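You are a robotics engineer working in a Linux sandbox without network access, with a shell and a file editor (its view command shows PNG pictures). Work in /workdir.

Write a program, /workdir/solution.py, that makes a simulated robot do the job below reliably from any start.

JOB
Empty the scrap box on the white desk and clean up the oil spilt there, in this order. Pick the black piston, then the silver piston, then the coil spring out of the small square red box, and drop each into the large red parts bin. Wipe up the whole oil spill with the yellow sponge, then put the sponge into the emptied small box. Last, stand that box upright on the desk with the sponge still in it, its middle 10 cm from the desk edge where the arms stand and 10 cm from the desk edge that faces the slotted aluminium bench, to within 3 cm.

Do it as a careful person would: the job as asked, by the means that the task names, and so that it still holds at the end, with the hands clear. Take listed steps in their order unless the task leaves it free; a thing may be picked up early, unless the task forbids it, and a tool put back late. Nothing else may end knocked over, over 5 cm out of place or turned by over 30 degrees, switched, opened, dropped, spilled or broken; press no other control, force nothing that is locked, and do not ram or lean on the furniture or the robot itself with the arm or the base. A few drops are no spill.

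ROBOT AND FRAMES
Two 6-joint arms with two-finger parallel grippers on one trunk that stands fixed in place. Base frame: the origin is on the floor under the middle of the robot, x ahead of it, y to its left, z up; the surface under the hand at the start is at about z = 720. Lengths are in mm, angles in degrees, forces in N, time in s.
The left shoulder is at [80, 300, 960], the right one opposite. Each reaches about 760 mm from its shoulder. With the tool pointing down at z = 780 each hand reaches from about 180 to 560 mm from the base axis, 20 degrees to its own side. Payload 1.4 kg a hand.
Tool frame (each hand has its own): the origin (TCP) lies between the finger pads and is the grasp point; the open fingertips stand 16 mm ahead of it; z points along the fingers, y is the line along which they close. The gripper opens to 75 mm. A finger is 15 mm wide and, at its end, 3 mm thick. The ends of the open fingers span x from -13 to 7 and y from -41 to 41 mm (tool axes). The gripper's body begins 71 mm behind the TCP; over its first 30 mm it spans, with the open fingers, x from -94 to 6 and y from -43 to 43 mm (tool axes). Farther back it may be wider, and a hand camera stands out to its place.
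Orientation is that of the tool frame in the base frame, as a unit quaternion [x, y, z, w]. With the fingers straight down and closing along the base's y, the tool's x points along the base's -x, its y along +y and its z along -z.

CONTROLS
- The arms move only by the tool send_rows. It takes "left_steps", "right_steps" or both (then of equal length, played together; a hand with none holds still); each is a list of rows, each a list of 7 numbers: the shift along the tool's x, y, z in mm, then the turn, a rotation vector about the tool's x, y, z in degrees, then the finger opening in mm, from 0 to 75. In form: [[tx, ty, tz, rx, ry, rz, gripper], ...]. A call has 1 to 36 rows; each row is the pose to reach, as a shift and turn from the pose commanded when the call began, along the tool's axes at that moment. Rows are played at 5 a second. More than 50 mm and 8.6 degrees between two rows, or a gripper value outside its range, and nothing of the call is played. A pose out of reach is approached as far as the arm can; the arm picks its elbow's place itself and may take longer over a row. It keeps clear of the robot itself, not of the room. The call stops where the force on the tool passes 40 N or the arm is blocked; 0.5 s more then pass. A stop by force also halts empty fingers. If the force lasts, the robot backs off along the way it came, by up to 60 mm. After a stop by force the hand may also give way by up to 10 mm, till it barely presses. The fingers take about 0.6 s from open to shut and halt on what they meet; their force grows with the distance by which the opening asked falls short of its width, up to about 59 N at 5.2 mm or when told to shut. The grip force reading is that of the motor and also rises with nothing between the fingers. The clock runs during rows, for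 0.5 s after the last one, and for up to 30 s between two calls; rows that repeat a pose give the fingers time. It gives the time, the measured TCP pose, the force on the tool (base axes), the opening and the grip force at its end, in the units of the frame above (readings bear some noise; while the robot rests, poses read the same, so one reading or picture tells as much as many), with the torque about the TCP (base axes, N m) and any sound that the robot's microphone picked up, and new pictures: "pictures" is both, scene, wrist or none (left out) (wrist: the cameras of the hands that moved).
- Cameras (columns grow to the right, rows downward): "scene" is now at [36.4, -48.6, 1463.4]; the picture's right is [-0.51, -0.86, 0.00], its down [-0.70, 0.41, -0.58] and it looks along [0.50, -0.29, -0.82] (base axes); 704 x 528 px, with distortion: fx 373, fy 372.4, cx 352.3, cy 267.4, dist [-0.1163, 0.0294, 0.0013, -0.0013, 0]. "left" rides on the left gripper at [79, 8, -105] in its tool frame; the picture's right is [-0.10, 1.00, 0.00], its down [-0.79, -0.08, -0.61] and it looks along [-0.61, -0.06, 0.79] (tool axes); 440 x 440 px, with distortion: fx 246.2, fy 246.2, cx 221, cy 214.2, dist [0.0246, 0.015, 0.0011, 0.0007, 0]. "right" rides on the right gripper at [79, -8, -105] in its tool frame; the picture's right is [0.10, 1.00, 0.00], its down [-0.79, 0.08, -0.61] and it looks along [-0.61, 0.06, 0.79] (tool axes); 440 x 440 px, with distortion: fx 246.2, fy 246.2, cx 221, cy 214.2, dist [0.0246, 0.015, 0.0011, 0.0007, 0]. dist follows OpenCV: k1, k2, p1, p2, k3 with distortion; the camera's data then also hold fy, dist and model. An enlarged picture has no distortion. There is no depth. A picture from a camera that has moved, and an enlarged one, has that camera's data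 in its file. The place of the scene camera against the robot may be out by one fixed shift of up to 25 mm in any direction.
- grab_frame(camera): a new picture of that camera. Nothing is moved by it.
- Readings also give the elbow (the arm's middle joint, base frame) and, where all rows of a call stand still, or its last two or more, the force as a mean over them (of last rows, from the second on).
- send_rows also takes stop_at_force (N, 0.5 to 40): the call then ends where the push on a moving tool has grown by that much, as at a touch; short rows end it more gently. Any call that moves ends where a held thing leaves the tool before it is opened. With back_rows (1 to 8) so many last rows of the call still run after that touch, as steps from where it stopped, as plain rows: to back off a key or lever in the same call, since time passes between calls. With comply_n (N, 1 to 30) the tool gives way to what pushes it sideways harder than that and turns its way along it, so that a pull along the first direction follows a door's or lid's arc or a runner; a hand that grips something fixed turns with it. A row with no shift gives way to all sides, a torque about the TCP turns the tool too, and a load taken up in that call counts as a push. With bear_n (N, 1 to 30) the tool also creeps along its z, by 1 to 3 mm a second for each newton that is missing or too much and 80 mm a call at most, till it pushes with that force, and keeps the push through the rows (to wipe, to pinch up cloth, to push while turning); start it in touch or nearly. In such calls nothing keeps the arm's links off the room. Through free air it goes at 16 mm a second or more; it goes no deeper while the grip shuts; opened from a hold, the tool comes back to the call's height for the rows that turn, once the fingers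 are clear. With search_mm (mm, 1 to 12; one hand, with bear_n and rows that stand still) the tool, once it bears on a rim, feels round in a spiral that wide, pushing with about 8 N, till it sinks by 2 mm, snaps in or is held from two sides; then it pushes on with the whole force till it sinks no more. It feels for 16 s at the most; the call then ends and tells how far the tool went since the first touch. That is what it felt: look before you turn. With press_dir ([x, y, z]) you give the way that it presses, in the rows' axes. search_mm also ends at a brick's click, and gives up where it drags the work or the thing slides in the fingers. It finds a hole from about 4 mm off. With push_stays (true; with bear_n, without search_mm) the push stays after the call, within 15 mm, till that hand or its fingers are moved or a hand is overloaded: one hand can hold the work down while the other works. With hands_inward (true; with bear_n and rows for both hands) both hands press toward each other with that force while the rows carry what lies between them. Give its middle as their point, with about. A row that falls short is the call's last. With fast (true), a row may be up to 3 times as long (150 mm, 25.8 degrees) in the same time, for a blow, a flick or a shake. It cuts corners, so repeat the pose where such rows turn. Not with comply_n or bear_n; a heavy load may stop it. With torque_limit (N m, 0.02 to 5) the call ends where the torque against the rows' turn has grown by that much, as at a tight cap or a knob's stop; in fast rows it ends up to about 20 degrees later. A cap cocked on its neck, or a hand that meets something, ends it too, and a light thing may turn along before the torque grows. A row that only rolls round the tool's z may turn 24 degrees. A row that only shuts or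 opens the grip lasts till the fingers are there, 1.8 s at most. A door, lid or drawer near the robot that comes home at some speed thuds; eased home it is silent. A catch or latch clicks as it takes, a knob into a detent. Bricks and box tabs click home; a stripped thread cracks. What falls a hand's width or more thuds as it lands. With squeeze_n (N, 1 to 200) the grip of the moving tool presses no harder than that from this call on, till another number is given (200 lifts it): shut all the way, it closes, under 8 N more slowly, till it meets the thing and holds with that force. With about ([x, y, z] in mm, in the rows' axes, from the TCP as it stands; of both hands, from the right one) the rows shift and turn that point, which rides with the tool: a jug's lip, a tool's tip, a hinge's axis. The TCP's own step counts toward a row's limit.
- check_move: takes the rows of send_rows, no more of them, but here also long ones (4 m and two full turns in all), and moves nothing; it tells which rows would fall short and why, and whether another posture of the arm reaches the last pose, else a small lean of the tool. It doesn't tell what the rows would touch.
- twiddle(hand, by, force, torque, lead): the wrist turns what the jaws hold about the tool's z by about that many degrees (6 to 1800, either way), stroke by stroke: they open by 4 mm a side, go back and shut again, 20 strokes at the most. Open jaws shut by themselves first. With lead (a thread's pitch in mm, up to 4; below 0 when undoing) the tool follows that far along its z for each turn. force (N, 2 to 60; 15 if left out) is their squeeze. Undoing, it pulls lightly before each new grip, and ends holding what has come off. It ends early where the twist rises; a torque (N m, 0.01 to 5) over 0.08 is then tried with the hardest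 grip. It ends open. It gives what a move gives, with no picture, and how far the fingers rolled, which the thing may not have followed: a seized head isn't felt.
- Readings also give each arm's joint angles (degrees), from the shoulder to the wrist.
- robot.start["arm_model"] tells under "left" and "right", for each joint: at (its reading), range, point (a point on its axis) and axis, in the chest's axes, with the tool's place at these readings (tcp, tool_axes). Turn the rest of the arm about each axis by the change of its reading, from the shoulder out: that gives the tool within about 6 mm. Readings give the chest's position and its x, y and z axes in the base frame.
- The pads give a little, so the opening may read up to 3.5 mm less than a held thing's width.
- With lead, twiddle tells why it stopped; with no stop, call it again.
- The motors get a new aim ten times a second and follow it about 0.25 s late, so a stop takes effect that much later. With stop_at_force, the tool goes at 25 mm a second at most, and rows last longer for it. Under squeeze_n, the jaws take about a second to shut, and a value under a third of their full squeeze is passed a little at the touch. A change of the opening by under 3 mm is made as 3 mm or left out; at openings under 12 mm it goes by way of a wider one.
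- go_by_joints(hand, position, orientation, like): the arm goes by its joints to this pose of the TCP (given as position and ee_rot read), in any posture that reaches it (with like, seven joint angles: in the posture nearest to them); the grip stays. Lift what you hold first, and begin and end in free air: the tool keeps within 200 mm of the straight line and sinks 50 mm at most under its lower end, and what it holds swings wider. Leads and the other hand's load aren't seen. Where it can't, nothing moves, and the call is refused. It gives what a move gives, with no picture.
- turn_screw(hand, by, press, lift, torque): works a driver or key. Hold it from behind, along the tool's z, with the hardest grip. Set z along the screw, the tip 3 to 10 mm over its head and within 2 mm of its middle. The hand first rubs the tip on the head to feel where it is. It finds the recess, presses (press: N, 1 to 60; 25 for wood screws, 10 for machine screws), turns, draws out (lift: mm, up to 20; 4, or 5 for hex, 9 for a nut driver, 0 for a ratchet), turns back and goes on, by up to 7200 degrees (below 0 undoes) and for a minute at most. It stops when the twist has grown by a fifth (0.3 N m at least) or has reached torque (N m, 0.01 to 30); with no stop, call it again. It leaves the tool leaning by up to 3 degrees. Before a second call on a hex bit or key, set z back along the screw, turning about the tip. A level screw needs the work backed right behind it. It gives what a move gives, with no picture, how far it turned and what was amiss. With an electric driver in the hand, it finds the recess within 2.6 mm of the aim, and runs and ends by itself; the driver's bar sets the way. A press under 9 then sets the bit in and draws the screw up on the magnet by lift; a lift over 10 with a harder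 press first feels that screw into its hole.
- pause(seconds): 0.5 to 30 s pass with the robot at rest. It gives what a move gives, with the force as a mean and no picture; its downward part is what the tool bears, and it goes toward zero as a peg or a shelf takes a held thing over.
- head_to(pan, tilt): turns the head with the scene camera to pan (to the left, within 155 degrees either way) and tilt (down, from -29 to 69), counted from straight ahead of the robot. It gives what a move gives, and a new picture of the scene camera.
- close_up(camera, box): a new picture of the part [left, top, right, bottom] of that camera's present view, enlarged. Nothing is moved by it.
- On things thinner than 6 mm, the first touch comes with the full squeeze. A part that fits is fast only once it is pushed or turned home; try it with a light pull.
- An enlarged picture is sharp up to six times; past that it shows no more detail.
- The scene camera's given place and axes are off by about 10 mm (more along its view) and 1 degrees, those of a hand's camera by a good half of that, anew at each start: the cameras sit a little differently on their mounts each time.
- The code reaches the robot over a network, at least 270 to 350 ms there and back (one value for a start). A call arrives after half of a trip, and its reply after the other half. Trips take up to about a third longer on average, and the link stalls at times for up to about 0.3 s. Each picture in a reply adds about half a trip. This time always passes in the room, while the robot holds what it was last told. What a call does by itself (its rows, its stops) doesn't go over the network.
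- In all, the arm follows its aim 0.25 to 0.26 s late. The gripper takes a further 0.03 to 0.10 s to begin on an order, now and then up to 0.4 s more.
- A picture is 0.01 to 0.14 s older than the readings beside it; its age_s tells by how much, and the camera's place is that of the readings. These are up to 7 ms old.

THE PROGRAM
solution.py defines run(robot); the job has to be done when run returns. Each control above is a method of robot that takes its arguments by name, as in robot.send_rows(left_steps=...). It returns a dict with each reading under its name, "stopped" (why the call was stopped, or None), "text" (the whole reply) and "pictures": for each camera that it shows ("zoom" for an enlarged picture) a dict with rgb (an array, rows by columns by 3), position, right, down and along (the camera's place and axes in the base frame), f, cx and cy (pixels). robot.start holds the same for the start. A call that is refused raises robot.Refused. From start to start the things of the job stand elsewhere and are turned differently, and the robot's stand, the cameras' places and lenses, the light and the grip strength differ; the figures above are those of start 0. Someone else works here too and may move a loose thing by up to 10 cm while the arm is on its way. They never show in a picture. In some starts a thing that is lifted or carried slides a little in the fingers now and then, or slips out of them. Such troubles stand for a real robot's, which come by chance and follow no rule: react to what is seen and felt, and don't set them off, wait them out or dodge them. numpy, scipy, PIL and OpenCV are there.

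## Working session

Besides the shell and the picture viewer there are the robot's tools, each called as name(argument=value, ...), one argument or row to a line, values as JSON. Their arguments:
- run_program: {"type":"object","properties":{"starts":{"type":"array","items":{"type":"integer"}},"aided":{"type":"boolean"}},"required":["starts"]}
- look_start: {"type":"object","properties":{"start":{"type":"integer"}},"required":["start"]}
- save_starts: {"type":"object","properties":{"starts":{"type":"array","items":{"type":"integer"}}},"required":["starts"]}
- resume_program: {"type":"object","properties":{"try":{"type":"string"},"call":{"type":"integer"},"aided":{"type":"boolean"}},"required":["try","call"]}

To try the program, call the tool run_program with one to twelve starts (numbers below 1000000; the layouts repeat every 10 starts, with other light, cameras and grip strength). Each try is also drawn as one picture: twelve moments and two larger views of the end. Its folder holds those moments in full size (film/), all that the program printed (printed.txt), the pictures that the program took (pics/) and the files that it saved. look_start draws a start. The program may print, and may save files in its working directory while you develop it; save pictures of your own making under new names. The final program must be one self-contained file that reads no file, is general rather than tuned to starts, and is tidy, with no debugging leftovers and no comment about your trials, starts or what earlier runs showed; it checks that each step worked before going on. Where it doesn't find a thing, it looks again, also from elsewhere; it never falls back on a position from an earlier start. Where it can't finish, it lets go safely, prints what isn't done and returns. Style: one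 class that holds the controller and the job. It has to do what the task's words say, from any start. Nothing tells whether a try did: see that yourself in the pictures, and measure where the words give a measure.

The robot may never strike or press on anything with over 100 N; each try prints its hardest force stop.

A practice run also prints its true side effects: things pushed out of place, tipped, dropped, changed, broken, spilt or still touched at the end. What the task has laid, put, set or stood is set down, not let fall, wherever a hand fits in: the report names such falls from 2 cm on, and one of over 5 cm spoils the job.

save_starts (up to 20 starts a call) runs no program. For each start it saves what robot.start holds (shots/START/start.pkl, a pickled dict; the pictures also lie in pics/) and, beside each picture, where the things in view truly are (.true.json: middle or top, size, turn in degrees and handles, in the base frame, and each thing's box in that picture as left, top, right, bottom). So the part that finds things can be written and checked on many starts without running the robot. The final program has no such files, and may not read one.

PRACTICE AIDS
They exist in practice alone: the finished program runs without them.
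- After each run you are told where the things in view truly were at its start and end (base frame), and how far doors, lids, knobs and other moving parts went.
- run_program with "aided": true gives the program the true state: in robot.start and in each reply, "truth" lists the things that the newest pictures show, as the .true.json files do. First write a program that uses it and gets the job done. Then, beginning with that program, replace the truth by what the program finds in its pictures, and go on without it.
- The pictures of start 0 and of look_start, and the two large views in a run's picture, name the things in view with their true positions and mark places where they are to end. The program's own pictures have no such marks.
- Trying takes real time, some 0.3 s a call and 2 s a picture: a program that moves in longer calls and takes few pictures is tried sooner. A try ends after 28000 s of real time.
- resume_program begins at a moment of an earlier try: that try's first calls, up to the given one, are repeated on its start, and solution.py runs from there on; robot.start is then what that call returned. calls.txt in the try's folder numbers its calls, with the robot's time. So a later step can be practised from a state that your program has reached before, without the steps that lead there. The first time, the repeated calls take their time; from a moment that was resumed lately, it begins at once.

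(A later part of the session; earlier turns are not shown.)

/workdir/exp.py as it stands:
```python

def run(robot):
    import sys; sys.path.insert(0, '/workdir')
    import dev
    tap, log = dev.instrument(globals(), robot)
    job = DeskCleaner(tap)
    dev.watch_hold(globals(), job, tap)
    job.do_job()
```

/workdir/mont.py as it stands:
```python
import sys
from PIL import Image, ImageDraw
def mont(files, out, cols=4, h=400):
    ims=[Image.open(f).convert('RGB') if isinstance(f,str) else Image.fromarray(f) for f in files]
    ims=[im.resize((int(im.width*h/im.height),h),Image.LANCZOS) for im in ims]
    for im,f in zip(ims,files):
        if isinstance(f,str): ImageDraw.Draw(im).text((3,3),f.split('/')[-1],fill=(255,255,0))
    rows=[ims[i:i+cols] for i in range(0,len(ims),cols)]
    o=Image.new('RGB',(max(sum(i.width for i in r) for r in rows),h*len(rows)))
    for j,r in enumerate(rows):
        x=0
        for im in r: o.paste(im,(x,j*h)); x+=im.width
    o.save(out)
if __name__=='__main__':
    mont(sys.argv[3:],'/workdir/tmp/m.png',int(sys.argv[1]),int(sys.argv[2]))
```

run_program(
  starts=[170,171,172,173,174,175,176,177,178,179],
)

```text
start 170: the program ran to its end; ended at 379 s after 155 calls; force stops 0; side effects: none; picture: runs/029_start170/film.png
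truly, at the start (base frame, mm): large piston middle [439.0, -233.0, 735.0], turned 163.0 degrees; parts bin middle [630.0, -118.0, 784.0], turned 93.0 degrees; small piston middle [398.0, -255.0, 735.0], turned 163.0 degrees; coil spring middle [429.0, -265.0, 732.0], turned 163.0 degrees; sponge middle [320.0, -170.0, 731.0]; reject box middle [419.0, -244.0, 740.0], turned 163.0 degrees; white desk top [520.0, -150.0, 720.0], turned -180.0 degrees; cap pusher middle [655.0, 417.0, 840.0], slid to 0.0 (shut 0.0, open 74.0); space bar middle [551.0, -520.0, 744.0], slid to -0.0 (shut 0.0, open 2.0); network cable middle [535.0, -78.0, 727.0]; escape key middle [654.0, -403.0, 744.0], slid to -0.0 (shut 0.0, open 2.0); hex bolt middle [655.0, -141.0, 729.0], turned -32.0 degrees; laptop middle [569.0, -545.0, 736.0], turned -93.0 degrees; hex bolt middle [652.0, -91.0, 730.0], turned 35.0 degrees; hex bolt middle [696.0, -139.0, 729.0], turned -166.0 degrees; barrel tray middle [380.0, 670.0, 805.0], turned -180.0 degrees
truly, at the end (base frame, mm): parts bin middle [630.0, -118.0, 784.0], turned 93.0 degrees; coil spring middle [721.0, -127.0, 733.0], turned -107.0 degrees; sponge middle [360.0, -69.0, 735.0]; reject box middle [360.0, -69.0, 740.0], turned 157.0 degrees; white desk top [520.0, -150.0, 720.0], turned -180.0 degrees; cap pusher middle [655.0, 417.0, 840.0], slid to 0.0 (shut 0.0, open 74.0); wide-bore barrel middle [436.0, 614.0, 816.0], turned 42.0 degrees; space bar middle [551.0, -520.0, 744.0], slid to -0.0 (shut 0.0, open 2.0); sticky note middle [476.0, -659.0, 744.0], turned -89.0 degrees; barrel tray middle [380.0, 670.0, 805.0], turned -180.0 degrees; laptop middle [569.0, -545.0, 736.0], turned -93.0 degrees; large piston middle [788.0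, 268.0, 828.0], turned -180.0 degrees; small piston middle [788.0, 242.0, 828.0], turned -180.0 degrees; escape key middle [654.0, -403.0, 744.0], slid to -0.0 (shut 0.0, open 2.0); large piston middle [814.0, 268.0, 828.0], turned -180.0 degrees; enter key middle [585.0, -649.0, 744.0], slid to -0.0 (shut 0.0, open 2.0)
truly, parts that move: cap pusher slides from 0 (shut) to 74 (open) mm: 0 at the start, 0 to 0 on the way, 0 at the end; space bar slides from 0 (shut) to 2 (open) mm: -0 at the start, -0 to -0 on the way, -0 at the end; escape key slides from 0 (shut) to 2 (open) mm: -0 at the start, -0 to -0 on the way, -0 at the end; enter key slides from 0 (shut) to 2 (open) mm: -0 at the start, -0 to -0 on the way, -0 at the end
The job is done.

start 171: the program ran to its end; ended at 366 s after 150 calls; force stops 0; side effects: none; picture: runs/029_start171/film.png
truly, at the start (base frame, mm): large piston middle [332.0, -252.0, 735.0], turned 78.0 degrees; parts bin middle [645.0, -135.0, 782.0], turned 74.0 degrees; small piston middle [307.0, -213.0, 735.0], turned 77.0 degrees; coil spring middle [300.0, -245.0, 732.0], turned 78.0 degrees; sponge middle [320.0, -120.0, 731.0]; reject box middle [320.0, -233.0, 740.0], turned 78.0 degrees; white desk top [520.0, -100.0, 720.0], turned -180.0 degrees; space bar middle [551.0, -470.0, 744.0], slid to -0.0 (shut 0.0, open 2.0); escape key middle [654.0, -353.0, 744.0], slid to -0.0 (shut 0.0, open 2.0); hex bolt middle [620.0, -154.0, 728.0], turned 83.0 degrees; laptop middle [569.0, -495.0, 736.0], turned -93.0 degrees; hex bolt middle [661.0, -166.0, 728.0], turned -51.0 degrees; network cable middle [536.0, -28.0, 727.0]; hex bolt middle [633.0, -106.0, 728.0], turned 150.0 degrees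; sticky note middle [476.0, -609.0, 744.0], turned -89.0 degrees; hex bolt middle [674.0, -117.0, 728.0], turned 16.0 degrees
truly, at the end (base frame, mm): large piston middle [664.0, -145.0, 731.0], turned -4.0 degrees; parts bin middle [645.0, -135.0, 782.0], turned 74.0 degrees; small piston middle [757.0, -110.0, 730.0], turned 119.0 degrees; coil spring middle [682.0, -131.0, 732.0], turned 132.0 degrees; sponge middle [361.0, -13.0, 735.0]; reject box middle [361.0, -12.0, 740.0], turned 72.0 degrees; white desk top [520.0, -100.0, 720.0], turned -180.0 degrees; sticky note middle [476.0, -609.0, 744.0], turned -89.0 degrees; space bar middle [551.0, -470.0, 744.0], slid to -0.0 (shut 0.0, open 2.0); laptop middle [569.0, -495.0, 736.0], turned -93.0 degrees; network cable middle [536.0, -28.0, 727.0]; small piston middle [788.0, 292.0, 828.0], turned -180.0 degrees; large piston middle [788.0, 318.0, 828.0], turned -180.0 degrees; enter key middle [585.0, -599.0, 744.0], slid to -0.0 (shut 0.0, open 2.0); small piston middle [814.0, 292.0, 828.0], turned -180.0 degrees; large piston middle [814.0, 318.0, 828.0], turned -180.0 degrees
truly, parts that move: space bar slides from 0 (shut) to 2 (open) mm: -0 at the start, -0 to -0 on the way, -0 at the end; escape key slides from 0 (shut) to 2 (open) mm: -0 at the start, -0 to -0 on the way, -0 at the end; enter key slides from 0 (shut) to 2 (open) mm: -0 at the start, -0 to -0 on the way, -0 at the end; laptop lid turns from 0 (shut) to 130 (open) degrees: 112 at the start, 112 to 112 on the way, 112 at the end
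The job is done.

start 172: the program ran to its end; ended at 422 s after 168 calls; force stops 0; side effects: none; picture: runs/029_start172/film.png
truly, at the start (base frame, mm): large piston middle [436.0, -215.0, 735.0], turned -144.0 degrees; parts bin middle [640.0, -61.0, 783.0], turned 22.0 degrees; small piston middle [429.0, -261.0, 735.0], turned -144.0 degrees; coil spring middle [456.0, -241.0, 732.0], turned -144.0 degrees; sponge middle [370.0, -170.0, 731.0]; reject box middle [433.0, -237.0, 740.0], turned -144.0 degrees; white desk top [570.0, -150.0, 720.0], turned -180.0 degrees; space bar middle [601.0, -520.0, 744.0], slid to -0.0 (shut 0.0, open 2.0); network cable middle [587.0, -77.0, 727.0]; laptop middle [619.0, -545.0, 736.0], turned -93.0 degrees; barrel tray middle [430.0, 670.0, 805.0], turned -180.0 degrees; hex bolt middle [687.0, -112.0, 729.0], turned -169.0 degrees; hex bolt middle [672.0, -73.0, 729.0], turned -35.0 degrees; hex bolt middle [655.0, -33.0, 729.0], turned 99.0 degrees; sticky note middle [526.0, -659.0, 744.0], turned -89.0 degrees; hex bolt middle [639.0, 5.0, 729.0], turned -128.0 degrees
truly, at the end (base frame, mm): large piston middle [678.0, 7.0, 731.0], turned -169.0 degrees; parts bin middle [640.0, -61.0, 783.0], turned 22.0 degrees; small piston middle [693.0, -50.0, 730.0], turned -28.0 degrees; coil spring middle [685.0, -68.0, 732.0], turned -118.0 degrees; sponge middle [413.0, -66.0, 735.0]; reject box middle [410.0, -66.0, 740.0], turned -144.0 degrees; white desk top [570.0, -150.0, 720.0], turned -180.0 degrees; barrel tray middle [430.0, 670.0, 805.0], turned -180.0 degrees; space bar middle [601.0, -520.0, 744.0], slid to -0.0 (shut 0.0, open 2.0); sticky note middle [526.0, -659.0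, 744.0], turned -89.0 degrees; hex bolt middle [639.0, 5.0, 728.0], turned -128.0 degrees; laptop middle [619.0, -545.0, 736.0], turned -93.0 degrees; large piston middle [838.0, 268.0, 828.0], turned -180.0 degrees; small piston middle [838.0, 242.0, 828.0], turned -180.0 degrees
truly, parts that move: space bar slides from 0 (shut) to 2 (open) mm: -0 at the start, -0 to -0 on the way, -0 at the end; escape key slides from 0 (shut) to 2 (open) mm: -0 at the start, -0 to -0 on the way, -0 at the end; laptop lid turns from 0 (shut) to 130 (open) degrees: 112 at the start, 112 to 112 on the way, 112 at the end; enter key slides from 0 (shut) to 2 (open) mm: -0 at the start, -0 to -0 on the way, -0 at the end
The job is done.

start 173: the program ran to its end; ended at 565 s after 247 calls; force stops 0; side effects: none; picture: runs/029_start173/film.png
truly, at the start (base frame, mm): large piston middle [509.0, -269.0, 735.0], turned -102.0 degrees; parts bin middle [762.0, -130.0, 782.0], turned 14.0 degrees; small piston middle [534.0, -308.0, 735.0], turned -102.0 degrees; coil spring middle [541.0, -276.0, 732.0], turned -102.0 degrees; sponge middle [420.0, -220.0, 731.0]; reject box middle [521.0, -288.0, 740.0], turned -102.0 degrees; white desk top [620.0, -200.0, 720.0], turned -180.0 degrees; wide-bore barrel middle [424.0, 564.0, 816.0], turned 116.0 degrees; narrow-bore barrel middle [480.0, 564.0, 816.0], turned 79.0 degrees; wide-bore barrel middle [536.0, 564.0, 816.0], turned 42.0 degrees; network cable middle [636.0, -128.0, 727.0]; barrel tray middle [480.0, 620.0, 805.0], turned -180.0 degrees; cap pusher middle [755.0, 367.0, 840.0], slid to 0.0 (shut 0.0, open 74.0); space bar middle [651.0, -570.0, 744.0], slid to -0.0 (shut 0.0,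 open 2.0); laptop middle [669.0, -595.0, 736.0], turned -93.0 degrees
truly, at the end (base frame, mm): parts bin middle [762.0, -130.0, 782.0], turned 13.0 degrees; sponge middle [452.0, -380.0, 731.0]; reject box middle [538.0, -291.0, 740.0], turned -99.0 degrees; white desk top [620.0, -200.0, 720.0], turned -180.0 degrees; wide-bore barrel middle [536.0, 564.0, 816.0], turned 42.0 degrees; barrel tray middle [480.0, 620.0, 805.0], turned -180.0 degrees; cap pusher middle [755.0, 367.0, 840.0], slid to 0.0 (shut 0.0, open 74.0); space bar middle [651.0, -570.0, 744.0], slid to -0.0 (shut 0.0, open 2.0)
truly, parts that move: cap pusher slides from 0 (shut) to 74 (open) mm: 0 at the start, 0 to 0 on the way, 0 at the end; space bar slides from 0 (shut) to 2 (open) mm: -0 at the start, -0 to -0 on the way, -0 at the end; escape key slides from 0 (shut) to 2 (open) mm: -0 at the start, -0 to -0 on the way, -0 at the end; enter key slides from 0 (shut) to 2 (open) mm: -0 at the start, -0 to -0 on the way, -0 at the end; laptop lid turns from 0 (shut) to 130 (open) degrees: 112 at the start, 112 to 112 on the way, 112 at the end
Stopped, as the sponge doesn't go into the small box. Not done: put the sponge into the small box; stand the small box at the desk's corner.

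start 174: the program ran to its end; ended at 350 s after 138 calls; force stops 0; side effects: none; picture: runs/029_start174/film.png
truly, at the start (base frame, mm): large piston middle [348.0, -223.0, 735.0], turned -173.0 degrees; parts bin middle [622.0, -133.0, 784.0], turned -141.0 degrees; small piston middle [319.0, -260.0, 735.0], turned -173.0 degrees; coil spring middle [352.0, -256.0, 732.0], turned -173.0 degrees; sponge middle [320.0, -170.0, 731.0]; reject box middle [334.0, -241.0, 740.0], turned -173.0 degrees; white desk top [520.0, -150.0, 720.0], turned 180.0 degrees; wide-bore barrel middle [324.0, 614.0, 816.0], turned 116.0 degrees; narrow-bore barrel middle [380.0, 614.0, 816.0], turned 79.0 degrees; wide-bore barrel middle [436.0, 614.0, 816.0], turned 42.0 degrees; cap pusher middle [655.0, 417.0, 840.0], slid to 0.0 (shut 0.0, open 74.0); wide-bore barrel middle [324.0, 670.0, 816.0], turned 5.0 degrees; narrow-bore barrel middle [380.0, 670.0, 816.0], turned -32.0 degrees; barrel tray middle [380.0, 670.0, 805.0], turned 180.0 degrees; network cable middle [536.0, -78.0, 727.0]
truly, at the end (base frame, mm): large piston middle [683.0, -121.0, 733.0], turned -179.0 degrees; parts bin middle [622.0, -133.0, 784.0], turned -141.0 degrees; small piston middle [615.0, -108.0, 737.0], turned -163.0 degrees; sponge middle [356.0, -67.0, 735.0]; reject box middle [356.0, -66.0, 740.0], turned -171.0 degrees; white desk top [520.0, -150.0, 720.0], turned 180.0 degrees; space bar middle [551.0, -520.0, 744.0], slid to -0.0 (shut 0.0, open 2.0); sticky note middle [475.0, -659.0, 744.0], turned -89.0 degrees; laptop middle [569.0, -545.0, 736.0], turned -93.0 degrees; wide-bore barrel middle [436.0, 614.0, 816.0], turned 42.0 degrees;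 escape key middle [654.0, -404.0, 744.0], slid to -0.0 (shut 0.0, open 2.0); cap pusher middle [655.0, 417.0, 840.0], slid to 0.0 (shut 0.0, open 74.0); enter key middle [584.0, -650.0, 744.0], slid to -0.0 (shut 0.0, open 2.0); barrel tray middle [380.0, 670.0, 805.0], turned 180.0 degrees
truly, parts that move: cap pusher slides from 0 (shut) to 74 (open) mm: 0 at the start, 0 to 0 on the way, 0 at the end; space bar slides from 0 (shut) to 2 (open) mm: -0 at the start, -0 to -0 on the way, -0 at the end; escape key slides from 0 (shut) to 2 (open) mm: -0 at the start, -0 to -0 on the way, -0 at the end; enter key slides from 0 (shut) to 2 (open) mm: -0 at the start, -0 to -0 on the way, -0 at the end; laptop lid turns from 0 (shut) to 130 (open) degrees: 112 at the start, 112 to 112 on the way, 112 at the end
The job is done.

start 175: the program ran to its end; ended at 355 s after 151 calls; force stops 0; side effects: none; picture: runs/029_start175/film.png
truly, at the start (base frame, mm): large piston middle [484.0, -317.0, 735.0], turned 98.0 degrees; parts bin middle [757.0, -109.0, 782.0], turned 166.0 degrees; small piston middle [447.0, -288.0, 735.0], turned 98.0 degrees; coil spring middle [451.0, -321.0, 732.0], turned 98.0 degrees; sponge middle [420.0, -220.0, 731.0]; reject box middle [466.0, -303.0, 740.0], turned 98.0 degrees; white desk top [620.0, -200.0, 720.0], turned -180.0 degrees; wide-bore barrel middle [424.0, 564.0, 816.0], turned 116.0 degrees; narrow-bore barrel middle [480.0, 564.0, 816.0], turned 79.0 degrees; wide-bore barrel middle [424.0, 620.0, 816.0], turned 5.0 degrees; wide-bore barrel middle [536.0, 564.0, 816.0], turned 42.0 degrees; narrow-bore barrel middle [480.0, 620.0, 816.0], turned -32.0 degrees; barrel tray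 middle [480.0, 620.0, 805.0], turned -180.0 degrees
truly, at the end (base frame, mm): parts bin middle [757.0, -109.0, 782.0], turned 166.0 degrees; sponge middle [460.0, -115.0, 735.0]; reject box middle [461.0, -115.0, 740.0], turned 101.0 degrees; white desk top [620.0, -200.0, 720.0], turned -180.0 degrees; wide-bore barrel middle [424.0, 564.0, 816.0], turned 116.0 degrees; narrow-bore barrel middle [480.0, 564.0, 816.0], turned 79.0 degrees; wide-bore barrel middle [424.0, 620.0, 816.0], turned 5.0 degrees; wide-bore barrel middle [536.0, 564.0, 816.0], turned 42.0 degrees; narrow-bore barrel middle [480.0, 620.0, 816.0], turned -32.0 degrees; barrel tray middle [480.0, 620.0, 805.0], turned -180.0 degrees; space bar middle [651.0, -570.0, 744.0], slid to -0.0 (shut 0.0, open 2.0)
truly, parts that move: space bar slides from 0 (shut) to 2 (open) mm: -0 at the start, -0 to -0 on the way, -0 at the end; escape key slides from 0 (shut) to 2 (open) mm: -0 at the start, -0 to -0 on the way, -0 at the end; enter key slides from 0 (shut) to 2 (open) mm: -0 at the start, -0 to -0 on the way, -0 at the end
The job is done.

start 176: the program ran to its end; ended at 348 s after 146 calls; force stops 0; side effects: none; picture: runs/029_start176/film.png
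truly, at the start (base frame, mm): large piston middle [488.0, -324.0, 735.0], turned 127.0 degrees; parts bin middle [693.0, -255.0, 782.0], turned 1.0 degrees; small piston middle [442.0, -317.0, 735.0], turned 126.0 degrees; coil spring middle [462.0, -344.0, 732.0], turned 126.0 degrees; sponge middle [370.0, -220.0, 731.0]; reject box middle [466.0, -321.0, 740.0], turned 127.0 degrees; white desk top [570.0, -200.0, 720.0], turned -180.0 degrees; wide-bore barrel middle [374.0, 564.0, 816.0], turned 116.0 degrees; narrow-bore barrel middle [430.0, 564.0, 816.0], turned 79.0 degrees; wide-bore barrel middle [486.0, 564.0, 816.0], turned 42.0 degrees; narrow-bore barrel middle [430.0, 620.0, 816.0], turned -32.0 degrees; barrel tray middle [430.0, 620.0, 805.0], turned -180.0 degrees; wide-bore barrel middle [486.0, 620.0, 816.0], turned -69.0 degrees; cap pusher middle [705.0, 367.0, 840.0], slid to 0.0 (shut 0.0, open 74.0)
truly, at the end (base frame, mm): parts bin middle [693.0, -255.0, 782.0], turned 1.0 degrees; sponge middle [410.0, -107.0, 735.0]; reject box middle [411.0, -109.0, 740.0], turned 134.0 degrees; white desk top [570.0, -200.0, 720.0], turned -180.0 degrees; wide-bore barrel middle [374.0, 564.0, 816.0], turned 116.0 degrees; narrow-bore barrel middle [430.0, 564.0, 816.0], turned 79.0 degrees; wide-bore barrel middle [486.0, 564.0, 816.0], turned 42.0 degrees; wide-bore barrel middle [374.0, 620.0, 816.0], turned 5.0 degrees; space bar middle [601.0, -570.0, 744.0], slid to -0.0 (shut 0.0, open 2.0); narrow-bore barrel middle [430.0, 620.0, 816.0], turned -32.0 degrees; barrel tray middle [430.0, 620.0, 805.0], turned -180.0 degrees; sticky note middle [526.0, -709.0, 744.0], turned -89.0 degrees; wide-bore barrel middle [486.0, 620.0, 816.0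], turned -69.0 degrees; laptop middle [619.0, -595.0, 736.0], turned -93.0 degrees; cap pusher middle [705.0, 367.0, 840.0], slid to 0.0 (shut 0.0, open 74.0)
truly, parts that move: cap pusher slides from 0 (shut) to 74 (open) mm: 0 at the start, 0 to 0 on the way, 0 at the end; space bar slides from 0 (shut) to 2 (open) mm: -0 at the start, -0 to -0 on the way, -0 at the end; escape key slides from 0 (shut) to 2 (open) mm: -0 at the start, -0 to -0 on the way, -0 at the end; laptop lid turns from 0 (shut) to 130 (open) degrees: 112 at the start, 112 to 112 on the way, 112 at the end; enter key slides from 0 (shut) to 2 (open) mm: -0 at the start, -0 to -0 on the way, -0 at the end
The job is done.

start 177: the program ran to its end; ended at 357 s after 146 calls; force stops 0; side effects: none; picture: runs/029_start177/film.png
truly, at the start (base frame, mm): large piston middle [326.0, -243.0, 735.0], turned 74.0 degrees; parts bin middle [654.0, -112.0, 782.0], turned -8.0 degrees; small piston middle [303.0, -202.0, 735.0], turned 74.0 degrees; coil spring middle [294.0, -234.0, 732.0], turned 74.0 degrees; sponge middle [320.0, -120.0, 731.0]; reject box middle [315.0, -223.0, 740.0], turned 74.0 degrees; white desk top [520.0, -100.0, 720.0], turned 180.0 degrees; cap pusher middle [655.0, 467.0, 840.0], slid to 0.0 (shut 0.0, open 74.0); space bar middle [551.0, -470.0, 744.0], slid to -0.0 (shut 0.0, open 2.0)
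truly, at the end (base frame, mm): large piston middle [688.0, -108.0, 735.0], turned -158.0 degrees; parts bin middle [654.0, -112.0, 782.0], turned -8.0 degrees; small piston middle [699.0, -71.0, 730.0], turned -138.0 degrees; coil spring middle [713.0, -122.0, 732.0], turned 72.0 degrees; sponge middle [361.0, -17.0, 735.0]; reject box middle [361.0, -16.0, 740.0], turned 75.0 degrees; white desk top [520.0, -100.0, 720.0], turned 180.0 degrees; space bar middle [551.0, -470.0, 744.0], slid to -0.0 (shut 0.0, open 2.0); sticky note middle [475.0, -609.0, 744.0], turned -89.0 degrees; laptop middle [569.0, -495.0, 736.0], turned -93.0 degrees; enter key middle [584.0, -600.0, 744.0], slid to -0.0 (shut 0.0, open 2.0); escape key middle [654.0, -354.0, 744.0], slid to -0.0 (shut 0.0, open 2.0); cap pusher middle [655.0, 467.0, 840.0], slid to 0.0 (shut 0.0, open 74.0)
truly, parts that move: cap pusher slides from 0 (shut) to 74 (open) mm: 0 at the start, 0 to 0 on the way, 0 at the end; space bar slides from 0 (shut) to 2 (open) mm: -0 at the start, -0 to -0 on the way, -0 at the end; enter key slides from 0 (shut) to 2 (open) mm: -0 at the start, -0 to -0 on the way, -0 at the end; escape key slides from 0 (shut) to 2 (open) mm: -0 at the start, -0 to -0 on the way, -0 at the end; laptop lid turns from 0 (shut) to 130 (open) degrees: 112 at the start, 112 to 112 on the way, 112 at the end
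The job is done.

start 178: the program ran to its end; ended at 427 s after 174 calls; force stops 0; side effects: none; picture: runs/029_start178/film.png
truly, at the start (base frame, mm): large piston middle [445.0, -304.0, 735.0], turned 81.0 degrees; parts bin middle [743.0, -130.0, 782.0], turned 147.0 degrees; small piston middle [418.0, -266.0, 735.0], turned 81.0 degrees; coil spring middle [413.0, -299.0, 732.0], turned 81.0 degrees; sponge middle [420.0, -170.0, 731.0]; reject box middle [432.0, -286.0, 740.0], turned 81.0 degrees; white desk top [620.0, -150.0, 720.0], turned -180.0 degrees; narrow-bore barrel middle [480.0, 614.0, 816.0], turned 79.0 degrees; wide-bore barrel middle [536.0, 614.0, 816.0], turned 42.0 degrees; space bar middle [651.0, -520.0, 744.0], slid to -0.0 (shut 0.0, open 2.0); network cable middle [636.0, -78.0, 727.0]; cap pusher middle [755.0, 417.0, 840.0], slid to 0.0 (shut 0.0, open 74.0); barrel tray middle [480.0, 670.0, 805.0], turned -180.0 degrees; escape key middle [754.0, -403.0, 744.0], slid to -0.0 (shut 0.0, open 2.0); laptop middle [669.0, -545.0, 736.0], turned -93.0 degrees; sticky note middle [576.0, -659.0, 744.0], turned -89.0 degrees
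truly, at the end (base frame, mm): parts bin middle [743.0, -130.0, 782.0], turned 147.0 degrees; sponge middle [470.0, -71.0, 735.0]; reject box middle [467.0, -71.0, 740.0], turned 74.0 degrees; white desk top [620.0, -150.0, 720.0], turned -180.0 degrees; cap pusher middle [755.0, 417.0, 840.0], slid to 0.0 (shut 0.0, open 74.0); barrel tray middle [480.0, 670.0, 805.0], turned -180.0 degrees; space bar middle [651.0, -520.0, 744.0], slid to -0.0 (shut 0.0, open 2.0); sticky note middle [576.0, -659.0, 744.0], turned -89.0 degrees
truly, parts that move: space bar slides from 0 (shut) to 2 (open) mm: -0 at the start, -0 to -0 on the way, -0 at the end; cap pusher slides from 0 (shut) to 74 (open) mm: 0 at the start, 0 to 0 on the way, 0 at the end; escape key slides from 0 (shut) to 2 (open) mm: -0 at the start, -0 to -0 on the way, -0 at the end; enter key slides from 0 (shut) to 2 (open) mm: -0 at the start, -0 to -0 on the way, -0 at the end; laptop lid turns from 0 (shut) to 130 (open) degrees: 112 at the start, 112 to 112 on the way, 112 at the end
Perhaps not done: the black piston slipped on its way and was not seen again, so it may not be in the parts bin.
The rest of the job is done.

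start 179: the program ran to its end; ended at 349 s after 144 calls; force stops 0; side effects: none; picture: runs/029_start179/film.png
truly, at the start (base frame, mm): large piston middle [310.0, -360.0, 735.0], turned -41.0 degrees; parts bin middle [635.0, -175.0, 782.0], turned 139.0 degrees; small piston middle [357.0, -358.0, 735.0], turned -42.0 degrees; coil spring middle [332.0, -336.0, 732.0], turned -41.0 degrees; sponge middle [320.0, -220.0, 731.0]; reject box middle [333.0, -359.0, 740.0], turned -41.0 degrees; white desk top [520.0, -200.0, 720.0], turned -180.0 degrees; cap pusher middle [655.0, 367.0, 840.0], slid to 0.0 (shut 0.0, open 74.0); network cable middle [536.0, -128.0, 727.0]; wide-bore barrel middle [436.0, 564.0, 816.0], turned 42.0 degrees; barrel tray middle [380.0, 620.0, 805.0], turned -180.0 degrees; space bar middle [551.0, -570.0, 744.0], slid to -0.0 (shut 0.0, open 2.0); hex bolt middle [696.0, -143.0, 728.0], turned -120.0 degrees; air shut-off valve middle [103.0, 545.0, 911.0], turned to 90.0 degrees (shut 0.0, open 90.0); laptop middle [569.0, -595.0, 736.0], turned -93.0 degrees; large piston middle [788.0, 218.0, 828.0], turned -180.0 degrees
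truly, at the end (base frame, mm): parts bin middle [635.0, -175.0, 782.0], turned 139.0 degrees; sponge middle [372.0, -123.0, 735.0]; reject box middle [371.0, -124.0, 740.0], turned -45.0 degrees; white desk top [520.0, -200.0, 720.0], turned -180.0 degrees; cap pusher middle [655.0, 367.0, 840.0], slid to 0.0 (shut 0.0, open 74.0); narrow-bore barrel middle [380.0, 564.0, 816.0], turned 79.0 degrees; wide-bore barrel middle [436.0, 564.0, 816.0], turned 42.0 degrees; barrel tray middle [380.0, 620.0, 805.0], turned -180.0 degrees; space bar middle [551.0, -570.0, 744.0], slid to -0.0 (shut 0.0, open 2.0); laptop middle [569.0, -595.0, 736.0], turned -93.0 degrees; large piston middle [788.0, 218.0, 828.0], turned -180.0 degrees; sticky note middle [476.0, -709.0, 744.0], turned -89.0 degrees; small piston middle [788.0, 192.0, 828.0], turned -180.0 degrees; escape key middle [654.0, -453.0, 744.0], slid to -0.0 (shut 0.0, open 2.0); hex bolt middle [614.0, -239.0, 728.0], turned -78.0 degrees; large piston middle [814.0, 218.0, 828.0], turned -180.0 degrees
truly, parts that move: cap pusher slides from 0 (shut) to 74 (open) mm: 0 at the start, 0 to 0 on the way, 0 at the end; space bar slides from 0 (shut) to 2 (open) mm: -0 at the start, -0 to -0 on the way, -0 at the end; air shut-off valve turns from 0 (shut) to 90 (open) degrees: 90 at the start, 90 to 90 on the way, 90 at the end; escape key slides from 0 (shut) to 2 (open) mm: -0 at the start, -0 to -0 on the way, -0 at the end; laptop lid turns from 0 (shut) to 130 (open) degrees: 112 at the start, 112 to 112 on the way, 112 at the end; enter key slides from 0 (shut) to 2 (open) mm: -0 at the start, -0 to -0 on the way, -0 at the end
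The job is done.
```

```bash
cd /workdir && sed -n 112,175p runs/029_start173/calls.txt | cut -c1-200; ls runs/029_start173/pics | tr '\n' ' '
```

```text
112 265.0 s send_rows
113 267.7 s send_rows
114 269.3 s send_rows
115 271.4 s send_rows
116 273.6 s send_rows
117 274.0 s close_up
118 278.6 s send_rows
119 283.1 s send_rows
120 287.3 s send_rows
121 289.6 s send_rows
122 292.1 s send_rows
123 296.7 s send_rows
124 301.0 s send_rows
125 303.2 s send_rows
126 305.7 s send_rows
127 310.2 s send_rows
128 314.4 s send_rows
129 316.6 s send_rows
130 319.1 s send_rows
131 323.8 s send_rows
132 328.0 s send_rows
133 330.4 s send_rows
134 337.2 s send_rows
135 337.5 s close_up
136 338.2 s close_up
137 339.0 s close_up
138 344.3 s send_rows
139 346.6 s send_rows
140 346.9 s close_up
141 349.5 s send_rows
142 350.0 s close_up
143 352.6 s send_rows
144 355.4 s send_rows
145 355.8 s close_up
146 358.6 s send_rows
147 358.9 s close_up
148 362.0 s send_rows
149 366.2 s send_rows
150 366.5 s close_up
151 367.2 s close_up
152 372.1 s send_rows
153 372.4 s close_up
154 375.0 s send_rows
155 375.3 s close_up
156 377.9 s send_rows
157 380.7 s send_rows
158 383.0 s send_rows
159 383.3 s close_up
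160 386.2 s send_rows
161 386.5 s close_up
162 389.4 s send_rows
163 394.2 s send_rows
164 394.6 s close_up
165 395.3 s close_up
166 400.7 s send_rows
167 403.0 s send_rows
168 403.3 s close_up
169 405.9 s send_rows
170 406.2 s close_up
171 409.3 s send_rows
172 409.7 s close_up
173 412.5 s send_rows
174 412.9 s close_up
175 415.9 s send_rows
000_left.json 000_left.png 000_right.json 000_right.png 000_scene.json 000_scene.png 004_scene.json 004_scene.png 005_zoom.json 005_zoom.png 009_zoom.json 009_zoom.png 011_zoom.json 011_zoom.png 012_zoom.json 012_zoom.png 015_zoom.json 015_zoom.png 016_zoom.json 016_zoom.png 019_zoom.json 019_zoom.png 020_zoom.json 020_zoom.png 021_zoom.json 021_zoom.png 024_zoom.json 024_zoom.png 027_zoom.json 027_zoom.png 028_zoom.json 028_zoom.png 031_zoom.json 031_zoom.png 035_zoom.json 035_zoom.png 039_zoom.json 039_zoom.png 047_zoom.json 047_zoom.png 052_zoom.json 052_zoom.png 054_zoom.json 054_zoom.png 061_zoom.json 061_zoom.png 064_zoom.json 064_zoom.png 072_zoom.json 072_zoom.png 078_zoom.json 078_zoom.png 088_zoom.json 088_zoom.png 092_zoom.json 092_zoom.png 094_zoom.json 094_zoom.png 100_zoom.json 100_zoom.png 103_zoom.json 103_zoom.png 107_zoom.json 107_zoom.png 109_zoom.json 109_zoom.png 114_zoom.json 114_zoom.png 118_zoom.json 118_zoom.png 124_zoom.json 124_zoom.png 126_zoom.json 126_zoom.png 131_zoom.json 131_zoom.png 132_zoom.json 132_zoom.png 133_zoom.json 133_zoom.png 136_zoom.json 136_zoom.png 138_zoom.json 138_zoom.png 141_zoom.json 141_zoom.png 147_zoom.json 147_zoom.png 169_zoom.json 169_zoom.png 170_zoom.json 170_zoom.png 171_zoom.json 171_zoom.png 174_zoom.json 174_zoom.png 176_zoom.json 176_zoom.png 180_zoom.json 180_zoom.png 182_zoom.json 182_zoom.png 185_zoom.json 185_zoom.png 186_zoom.json 186_zoom.png 188_zoom.json 188_zoom.png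 191_zoom.json 191_zoom.png 195_zoom.json 195_zoom.png 197_zoom.json 197_zoom.png 200_zoom.json 200_zoom.png 201_zoom.json 201_zoom.png 205_zoom.json 205_zoom.png 207_zoom.json 207_zoom.png 209_zoom.json 209_zoom.png 211_zoom.json 211_zoom.png 215_zoom.json 215_zoom.png 216_zoom.json 216_zoom.png 218_zoom.json 218_zoom.png 220_zoom.json 220_zoom.png 224_zoom.json 224_zoom.png 226_zoom.json 226_zoom.png 230_zoom.json 230_zoom.png 231_zoom.json 231_zoom.png 233_zoom.json 233_zoom.png 235_zoom.json 235_zoom.png 237_zoom.json 237_zoom.png 239_zoom.json 239_zoom.png 243_zoom.json 243_zoom.png 244_zoom.json 244_zoom.png 246_zoom.json 246_zoom.png 248_zoom.json 248_zoom.png 252_zoom.json 252_zoom.png 254_zoom.json 254_zoom.png 258_zoom.json 258_zoom.png 259_zoom.json 259_zoom.png 261_zoom.json 261_zoom.png 263_zoom.json 263_zoom.png 265_zoom.json 265_zoom.png 267_zoom.json 267_zoom.png 271_zoom.json 271_zoom.png 272_zoom.json 272_zoom.png 274_zoom.json 274_zoom.png 276_zoom.json 276_zoom.png 279_zoom.json 279_zoom.png 281_zoom.json 281_zoom.png 284_zoom.json 284_zoom.png 
```

View /workdir/runs/029_start173/film.png

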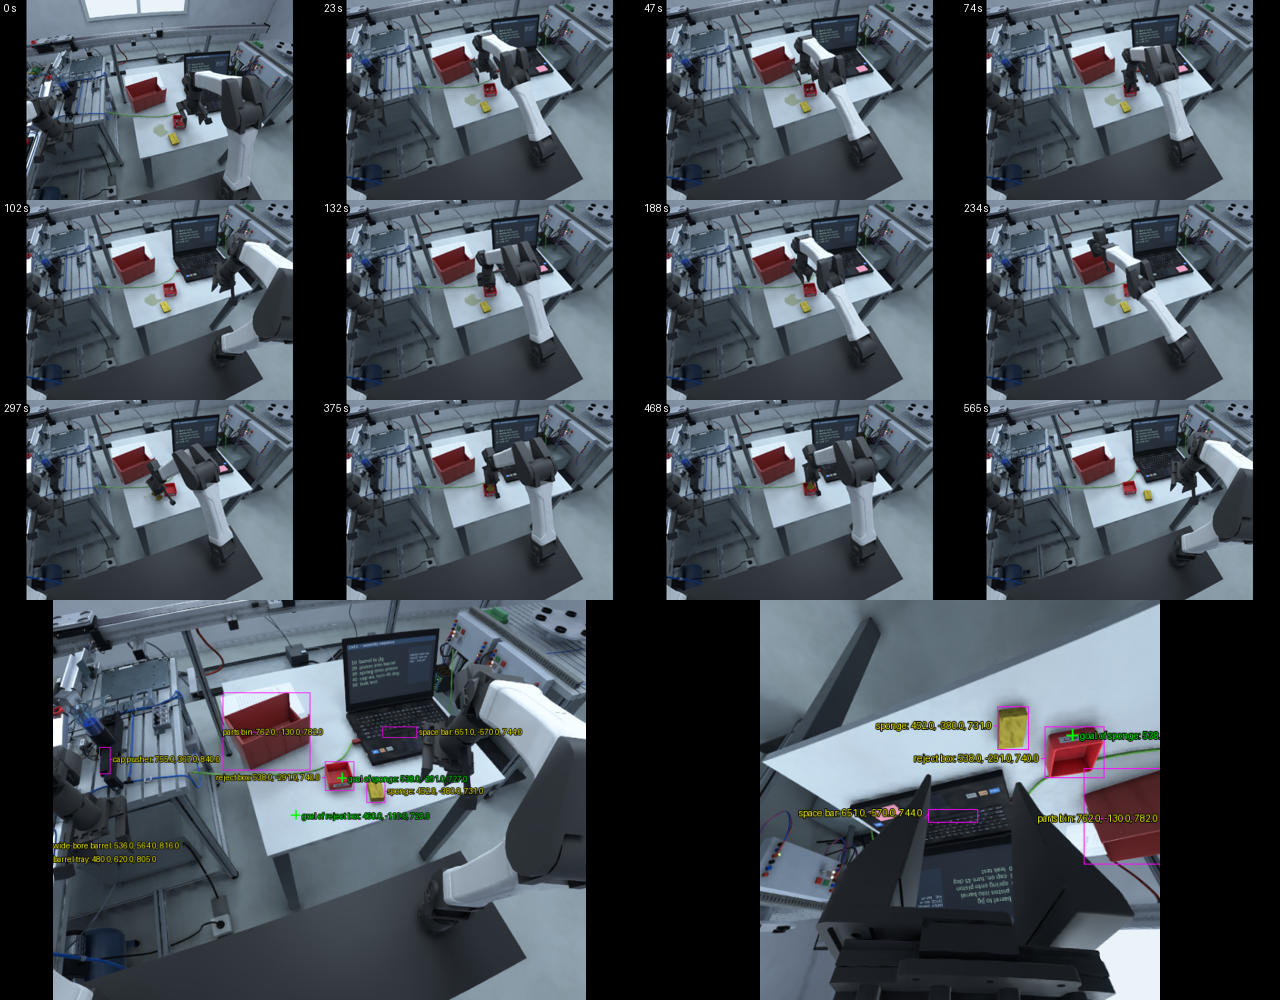

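```bash
cd /workdir && python3 mont.py 6 260 $(for n in 141 147 171 174 176 180 182 188 191 195 197 205 207 209 211 218 220 224; do echo runs/029_start173/pics/${n}_zoom.png; done); cat p1.py p2.py exp.py > solution.py
```

```text
(no output)
```

View /workdir/tmp/m.png

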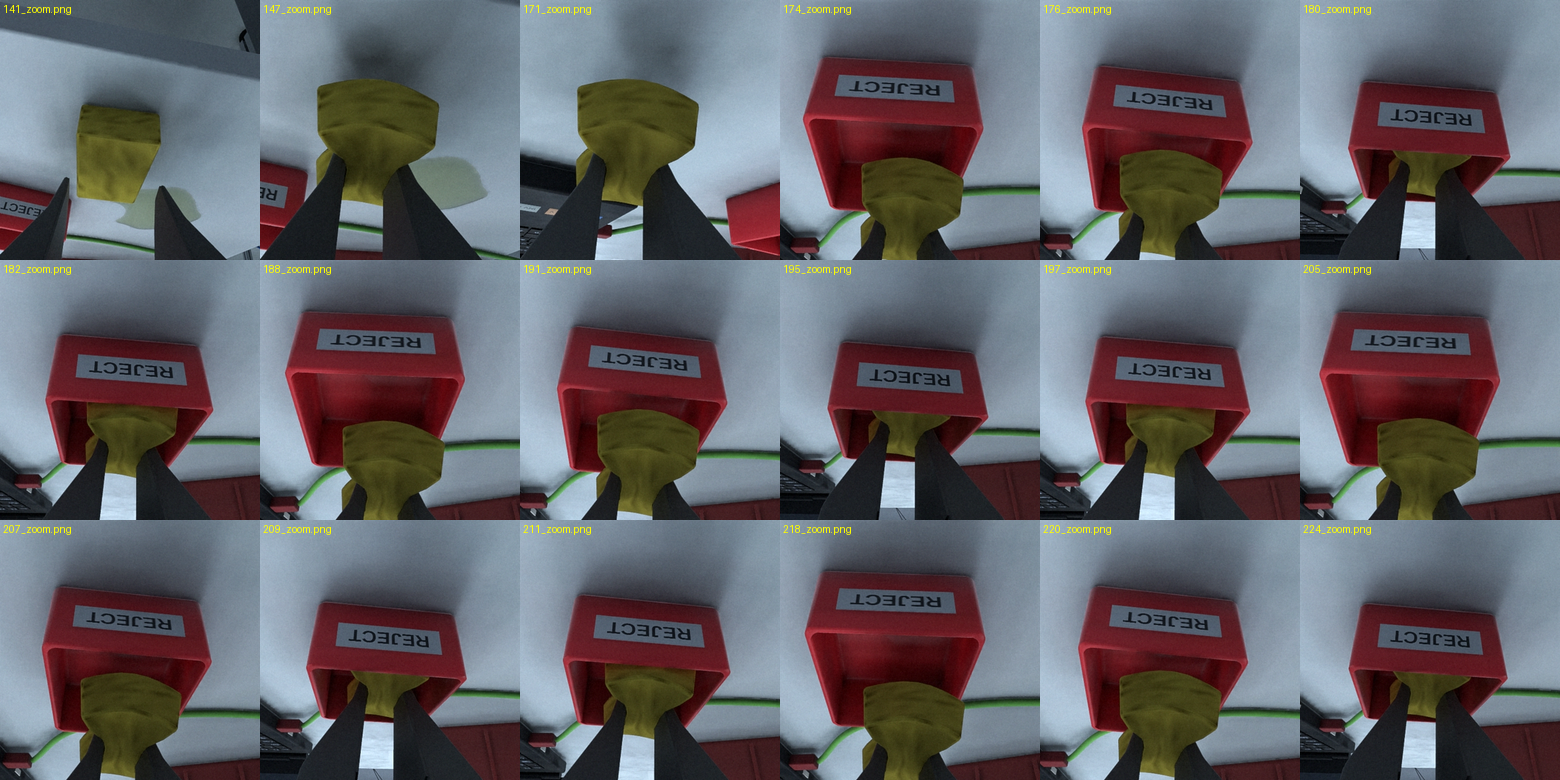

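run_program(
  starts=[173,178],
  aided=true,
)

```text
start 173: the program ran to its end; ended at 571 s after 250 calls; force stops 0; side effects: none; picture: runs/030_start173/film.png
truly, at the start (base frame, mm): large piston middle [509.0, -269.0, 735.0], turned -102.0 degrees; parts bin middle [762.0, -130.0, 782.0], turned 14.0 degrees; small piston middle [534.0, -308.0, 735.0], turned -102.0 degrees; coil spring middle [541.0, -276.0, 732.0], turned -102.0 degrees; sponge middle [420.0, -220.0, 731.0]; reject box middle [521.0, -288.0, 740.0], turned -102.0 degrees; white desk top [620.0, -200.0, 720.0], turned -180.0 degrees; wide-bore barrel middle [424.0, 564.0, 816.0], turned 116.0 degrees; narrow-bore barrel middle [480.0, 564.0, 816.0], turned 79.0 degrees; wide-bore barrel middle [536.0, 564.0, 816.0], turned 42.0 degrees; network cable middle [636.0, -128.0, 727.0]; barrel tray middle [480.0, 620.0, 805.0], turned -180.0 degrees; cap pusher middle [755.0, 367.0, 840.0], slid to 0.0 (shut 0.0, open 74.0); space bar middle [651.0, -570.0, 744.0], slid to -0.0 (shut 0.0, open 2.0); laptop middle [669.0, -595.0, 736.0], turned -93.0 degrees
truly, at the end (base frame, mm): large piston middle [817.0, -151.0, 735.0], turned 96.0 degrees; parts bin middle [762.0, -130.0, 782.0], turned 14.0 degrees; coil spring middle [817.0, -100.0, 732.0], turned -142.0 degrees; sponge middle [454.0, -382.0, 731.0]; reject box middle [531.0, -290.0, 740.0], turned -98.0 degrees; white desk top [620.0, -200.0, 720.0], turned -180.0 degrees; wide-bore barrel middle [536.0, 564.0, 816.0], turned 42.0 degrees; barrel tray middle [480.0, 620.0, 805.0], turned -180.0 degrees; cap pusher middle [755.0, 367.0, 840.0], slid to 0.0 (shut 0.0, open 74.0); space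 bar middle [651.0, -570.0, 744.0], slid to -0.0 (shut 0.0, open 2.0)
truly, parts that move: cap pusher slides from 0 (shut) to 74 (open) mm: 0 at the start, 0 to 0 on the way, 0 at the end; space bar slides from 0 (shut) to 2 (open) mm: -0 at the start, -0 to -0 on the way, -0 at the end; escape key slides from 0 (shut) to 2 (open) mm: -0 at the start, -0 to -0 on the way, -0 at the end; enter key slides from 0 (shut) to 2 (open) mm: -0 at the start, -0 to -0 on the way, -0 at the end; laptop lid turns from 0 (shut) to 130 (open) degrees: 112 at the start, 112 to 112 on the way, 112 at the end
Stopped, as the sponge doesn't go into the small box. Not done: put the sponge into the small box; stand the small box at the desk's corner.

start 178: the program ran to its end; ended at 440 s after 179 calls; force stops 0; side effects: none; picture: runs/030_start178/film.png
truly, at the start (base frame, mm): large piston middle [445.0, -304.0, 735.0], turned 81.0 degrees; parts bin middle [743.0, -130.0, 782.0], turned 147.0 degrees; small piston middle [418.0, -266.0, 735.0], turned 81.0 degrees; coil spring middle [413.0, -299.0, 732.0], turned 81.0 degrees; sponge middle [420.0, -170.0, 731.0]; reject box middle [432.0, -286.0, 740.0], turned 81.0 degrees; white desk top [620.0, -150.0, 720.0], turned -180.0 degrees; narrow-bore barrel middle [480.0, 614.0, 816.0], turned 79.0 degrees; wide-bore barrel middle [536.0, 614.0, 816.0], turned 42.0 degrees; space bar middle [651.0, -520.0, 744.0], slid to -0.0 (shut 0.0, open 2.0); network cable middle [636.0, -78.0, 727.0]; cap pusher middle [755.0, 417.0, 840.0], slid to 0.0 (shut 0.0, open 74.0); barrel tray middle [480.0, 670.0, 805.0], turned -180.0 degrees; escape key middle [754.0, -403.0, 744.0], slid to -0.0 (shut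 0.0, open 2.0); laptop middle [669.0, -545.0, 736.0], turned -93.0 degrees; sticky note middle [576.0, -659.0, 744.0], turned -89.0 degrees
truly, at the end (base frame, mm): large piston middle [761.0, -191.0, 731.0], turned 31.0 degrees; parts bin middle [743.0, -130.0, 782.0], turned 147.0 degrees; sponge middle [460.0, -78.0, 735.0]; reject box middle [460.0, -75.0, 740.0], turned 88.0 degrees; white desk top [620.0, -150.0, 720.0], turned -180.0 degrees; cap pusher middle [755.0, 417.0, 840.0], slid to 0.0 (shut 0.0, open 74.0); barrel tray middle [480.0, 670.0, 805.0], turned -180.0 degrees; space bar middle [651.0, -520.0, 744.0], slid to -0.0 (shut 0.0, open 2.0); sticky note middle [576.0, -659.0, 744.0], turned -89.0 degrees
truly, parts that move: space bar slides from 0 (shut) to 2 (open) mm: -0 at the start, -0 to -0 on the way, -0 at the end; cap pusher slides from 0 (shut) to 74 (open) mm: 0 at the start, 0 to 0 on the way, 0 at the end; escape key slides from 0 (shut) to 2 (open) mm: -0 at the start, -0 to -0 on the way, -0 at the end; enter key slides from 0 (shut) to 2 (open) mm: -0 at the start, -0 to -0 on the way, -0 at the end; laptop lid turns from 0 (shut) to 130 (open) degrees: 112 at the start, 112 to 112 on the way, 112 at the end
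Perhaps not done: the black piston slipped on its way and was not seen again, so it may not be in the parts bin.
The rest of the job is done.
```

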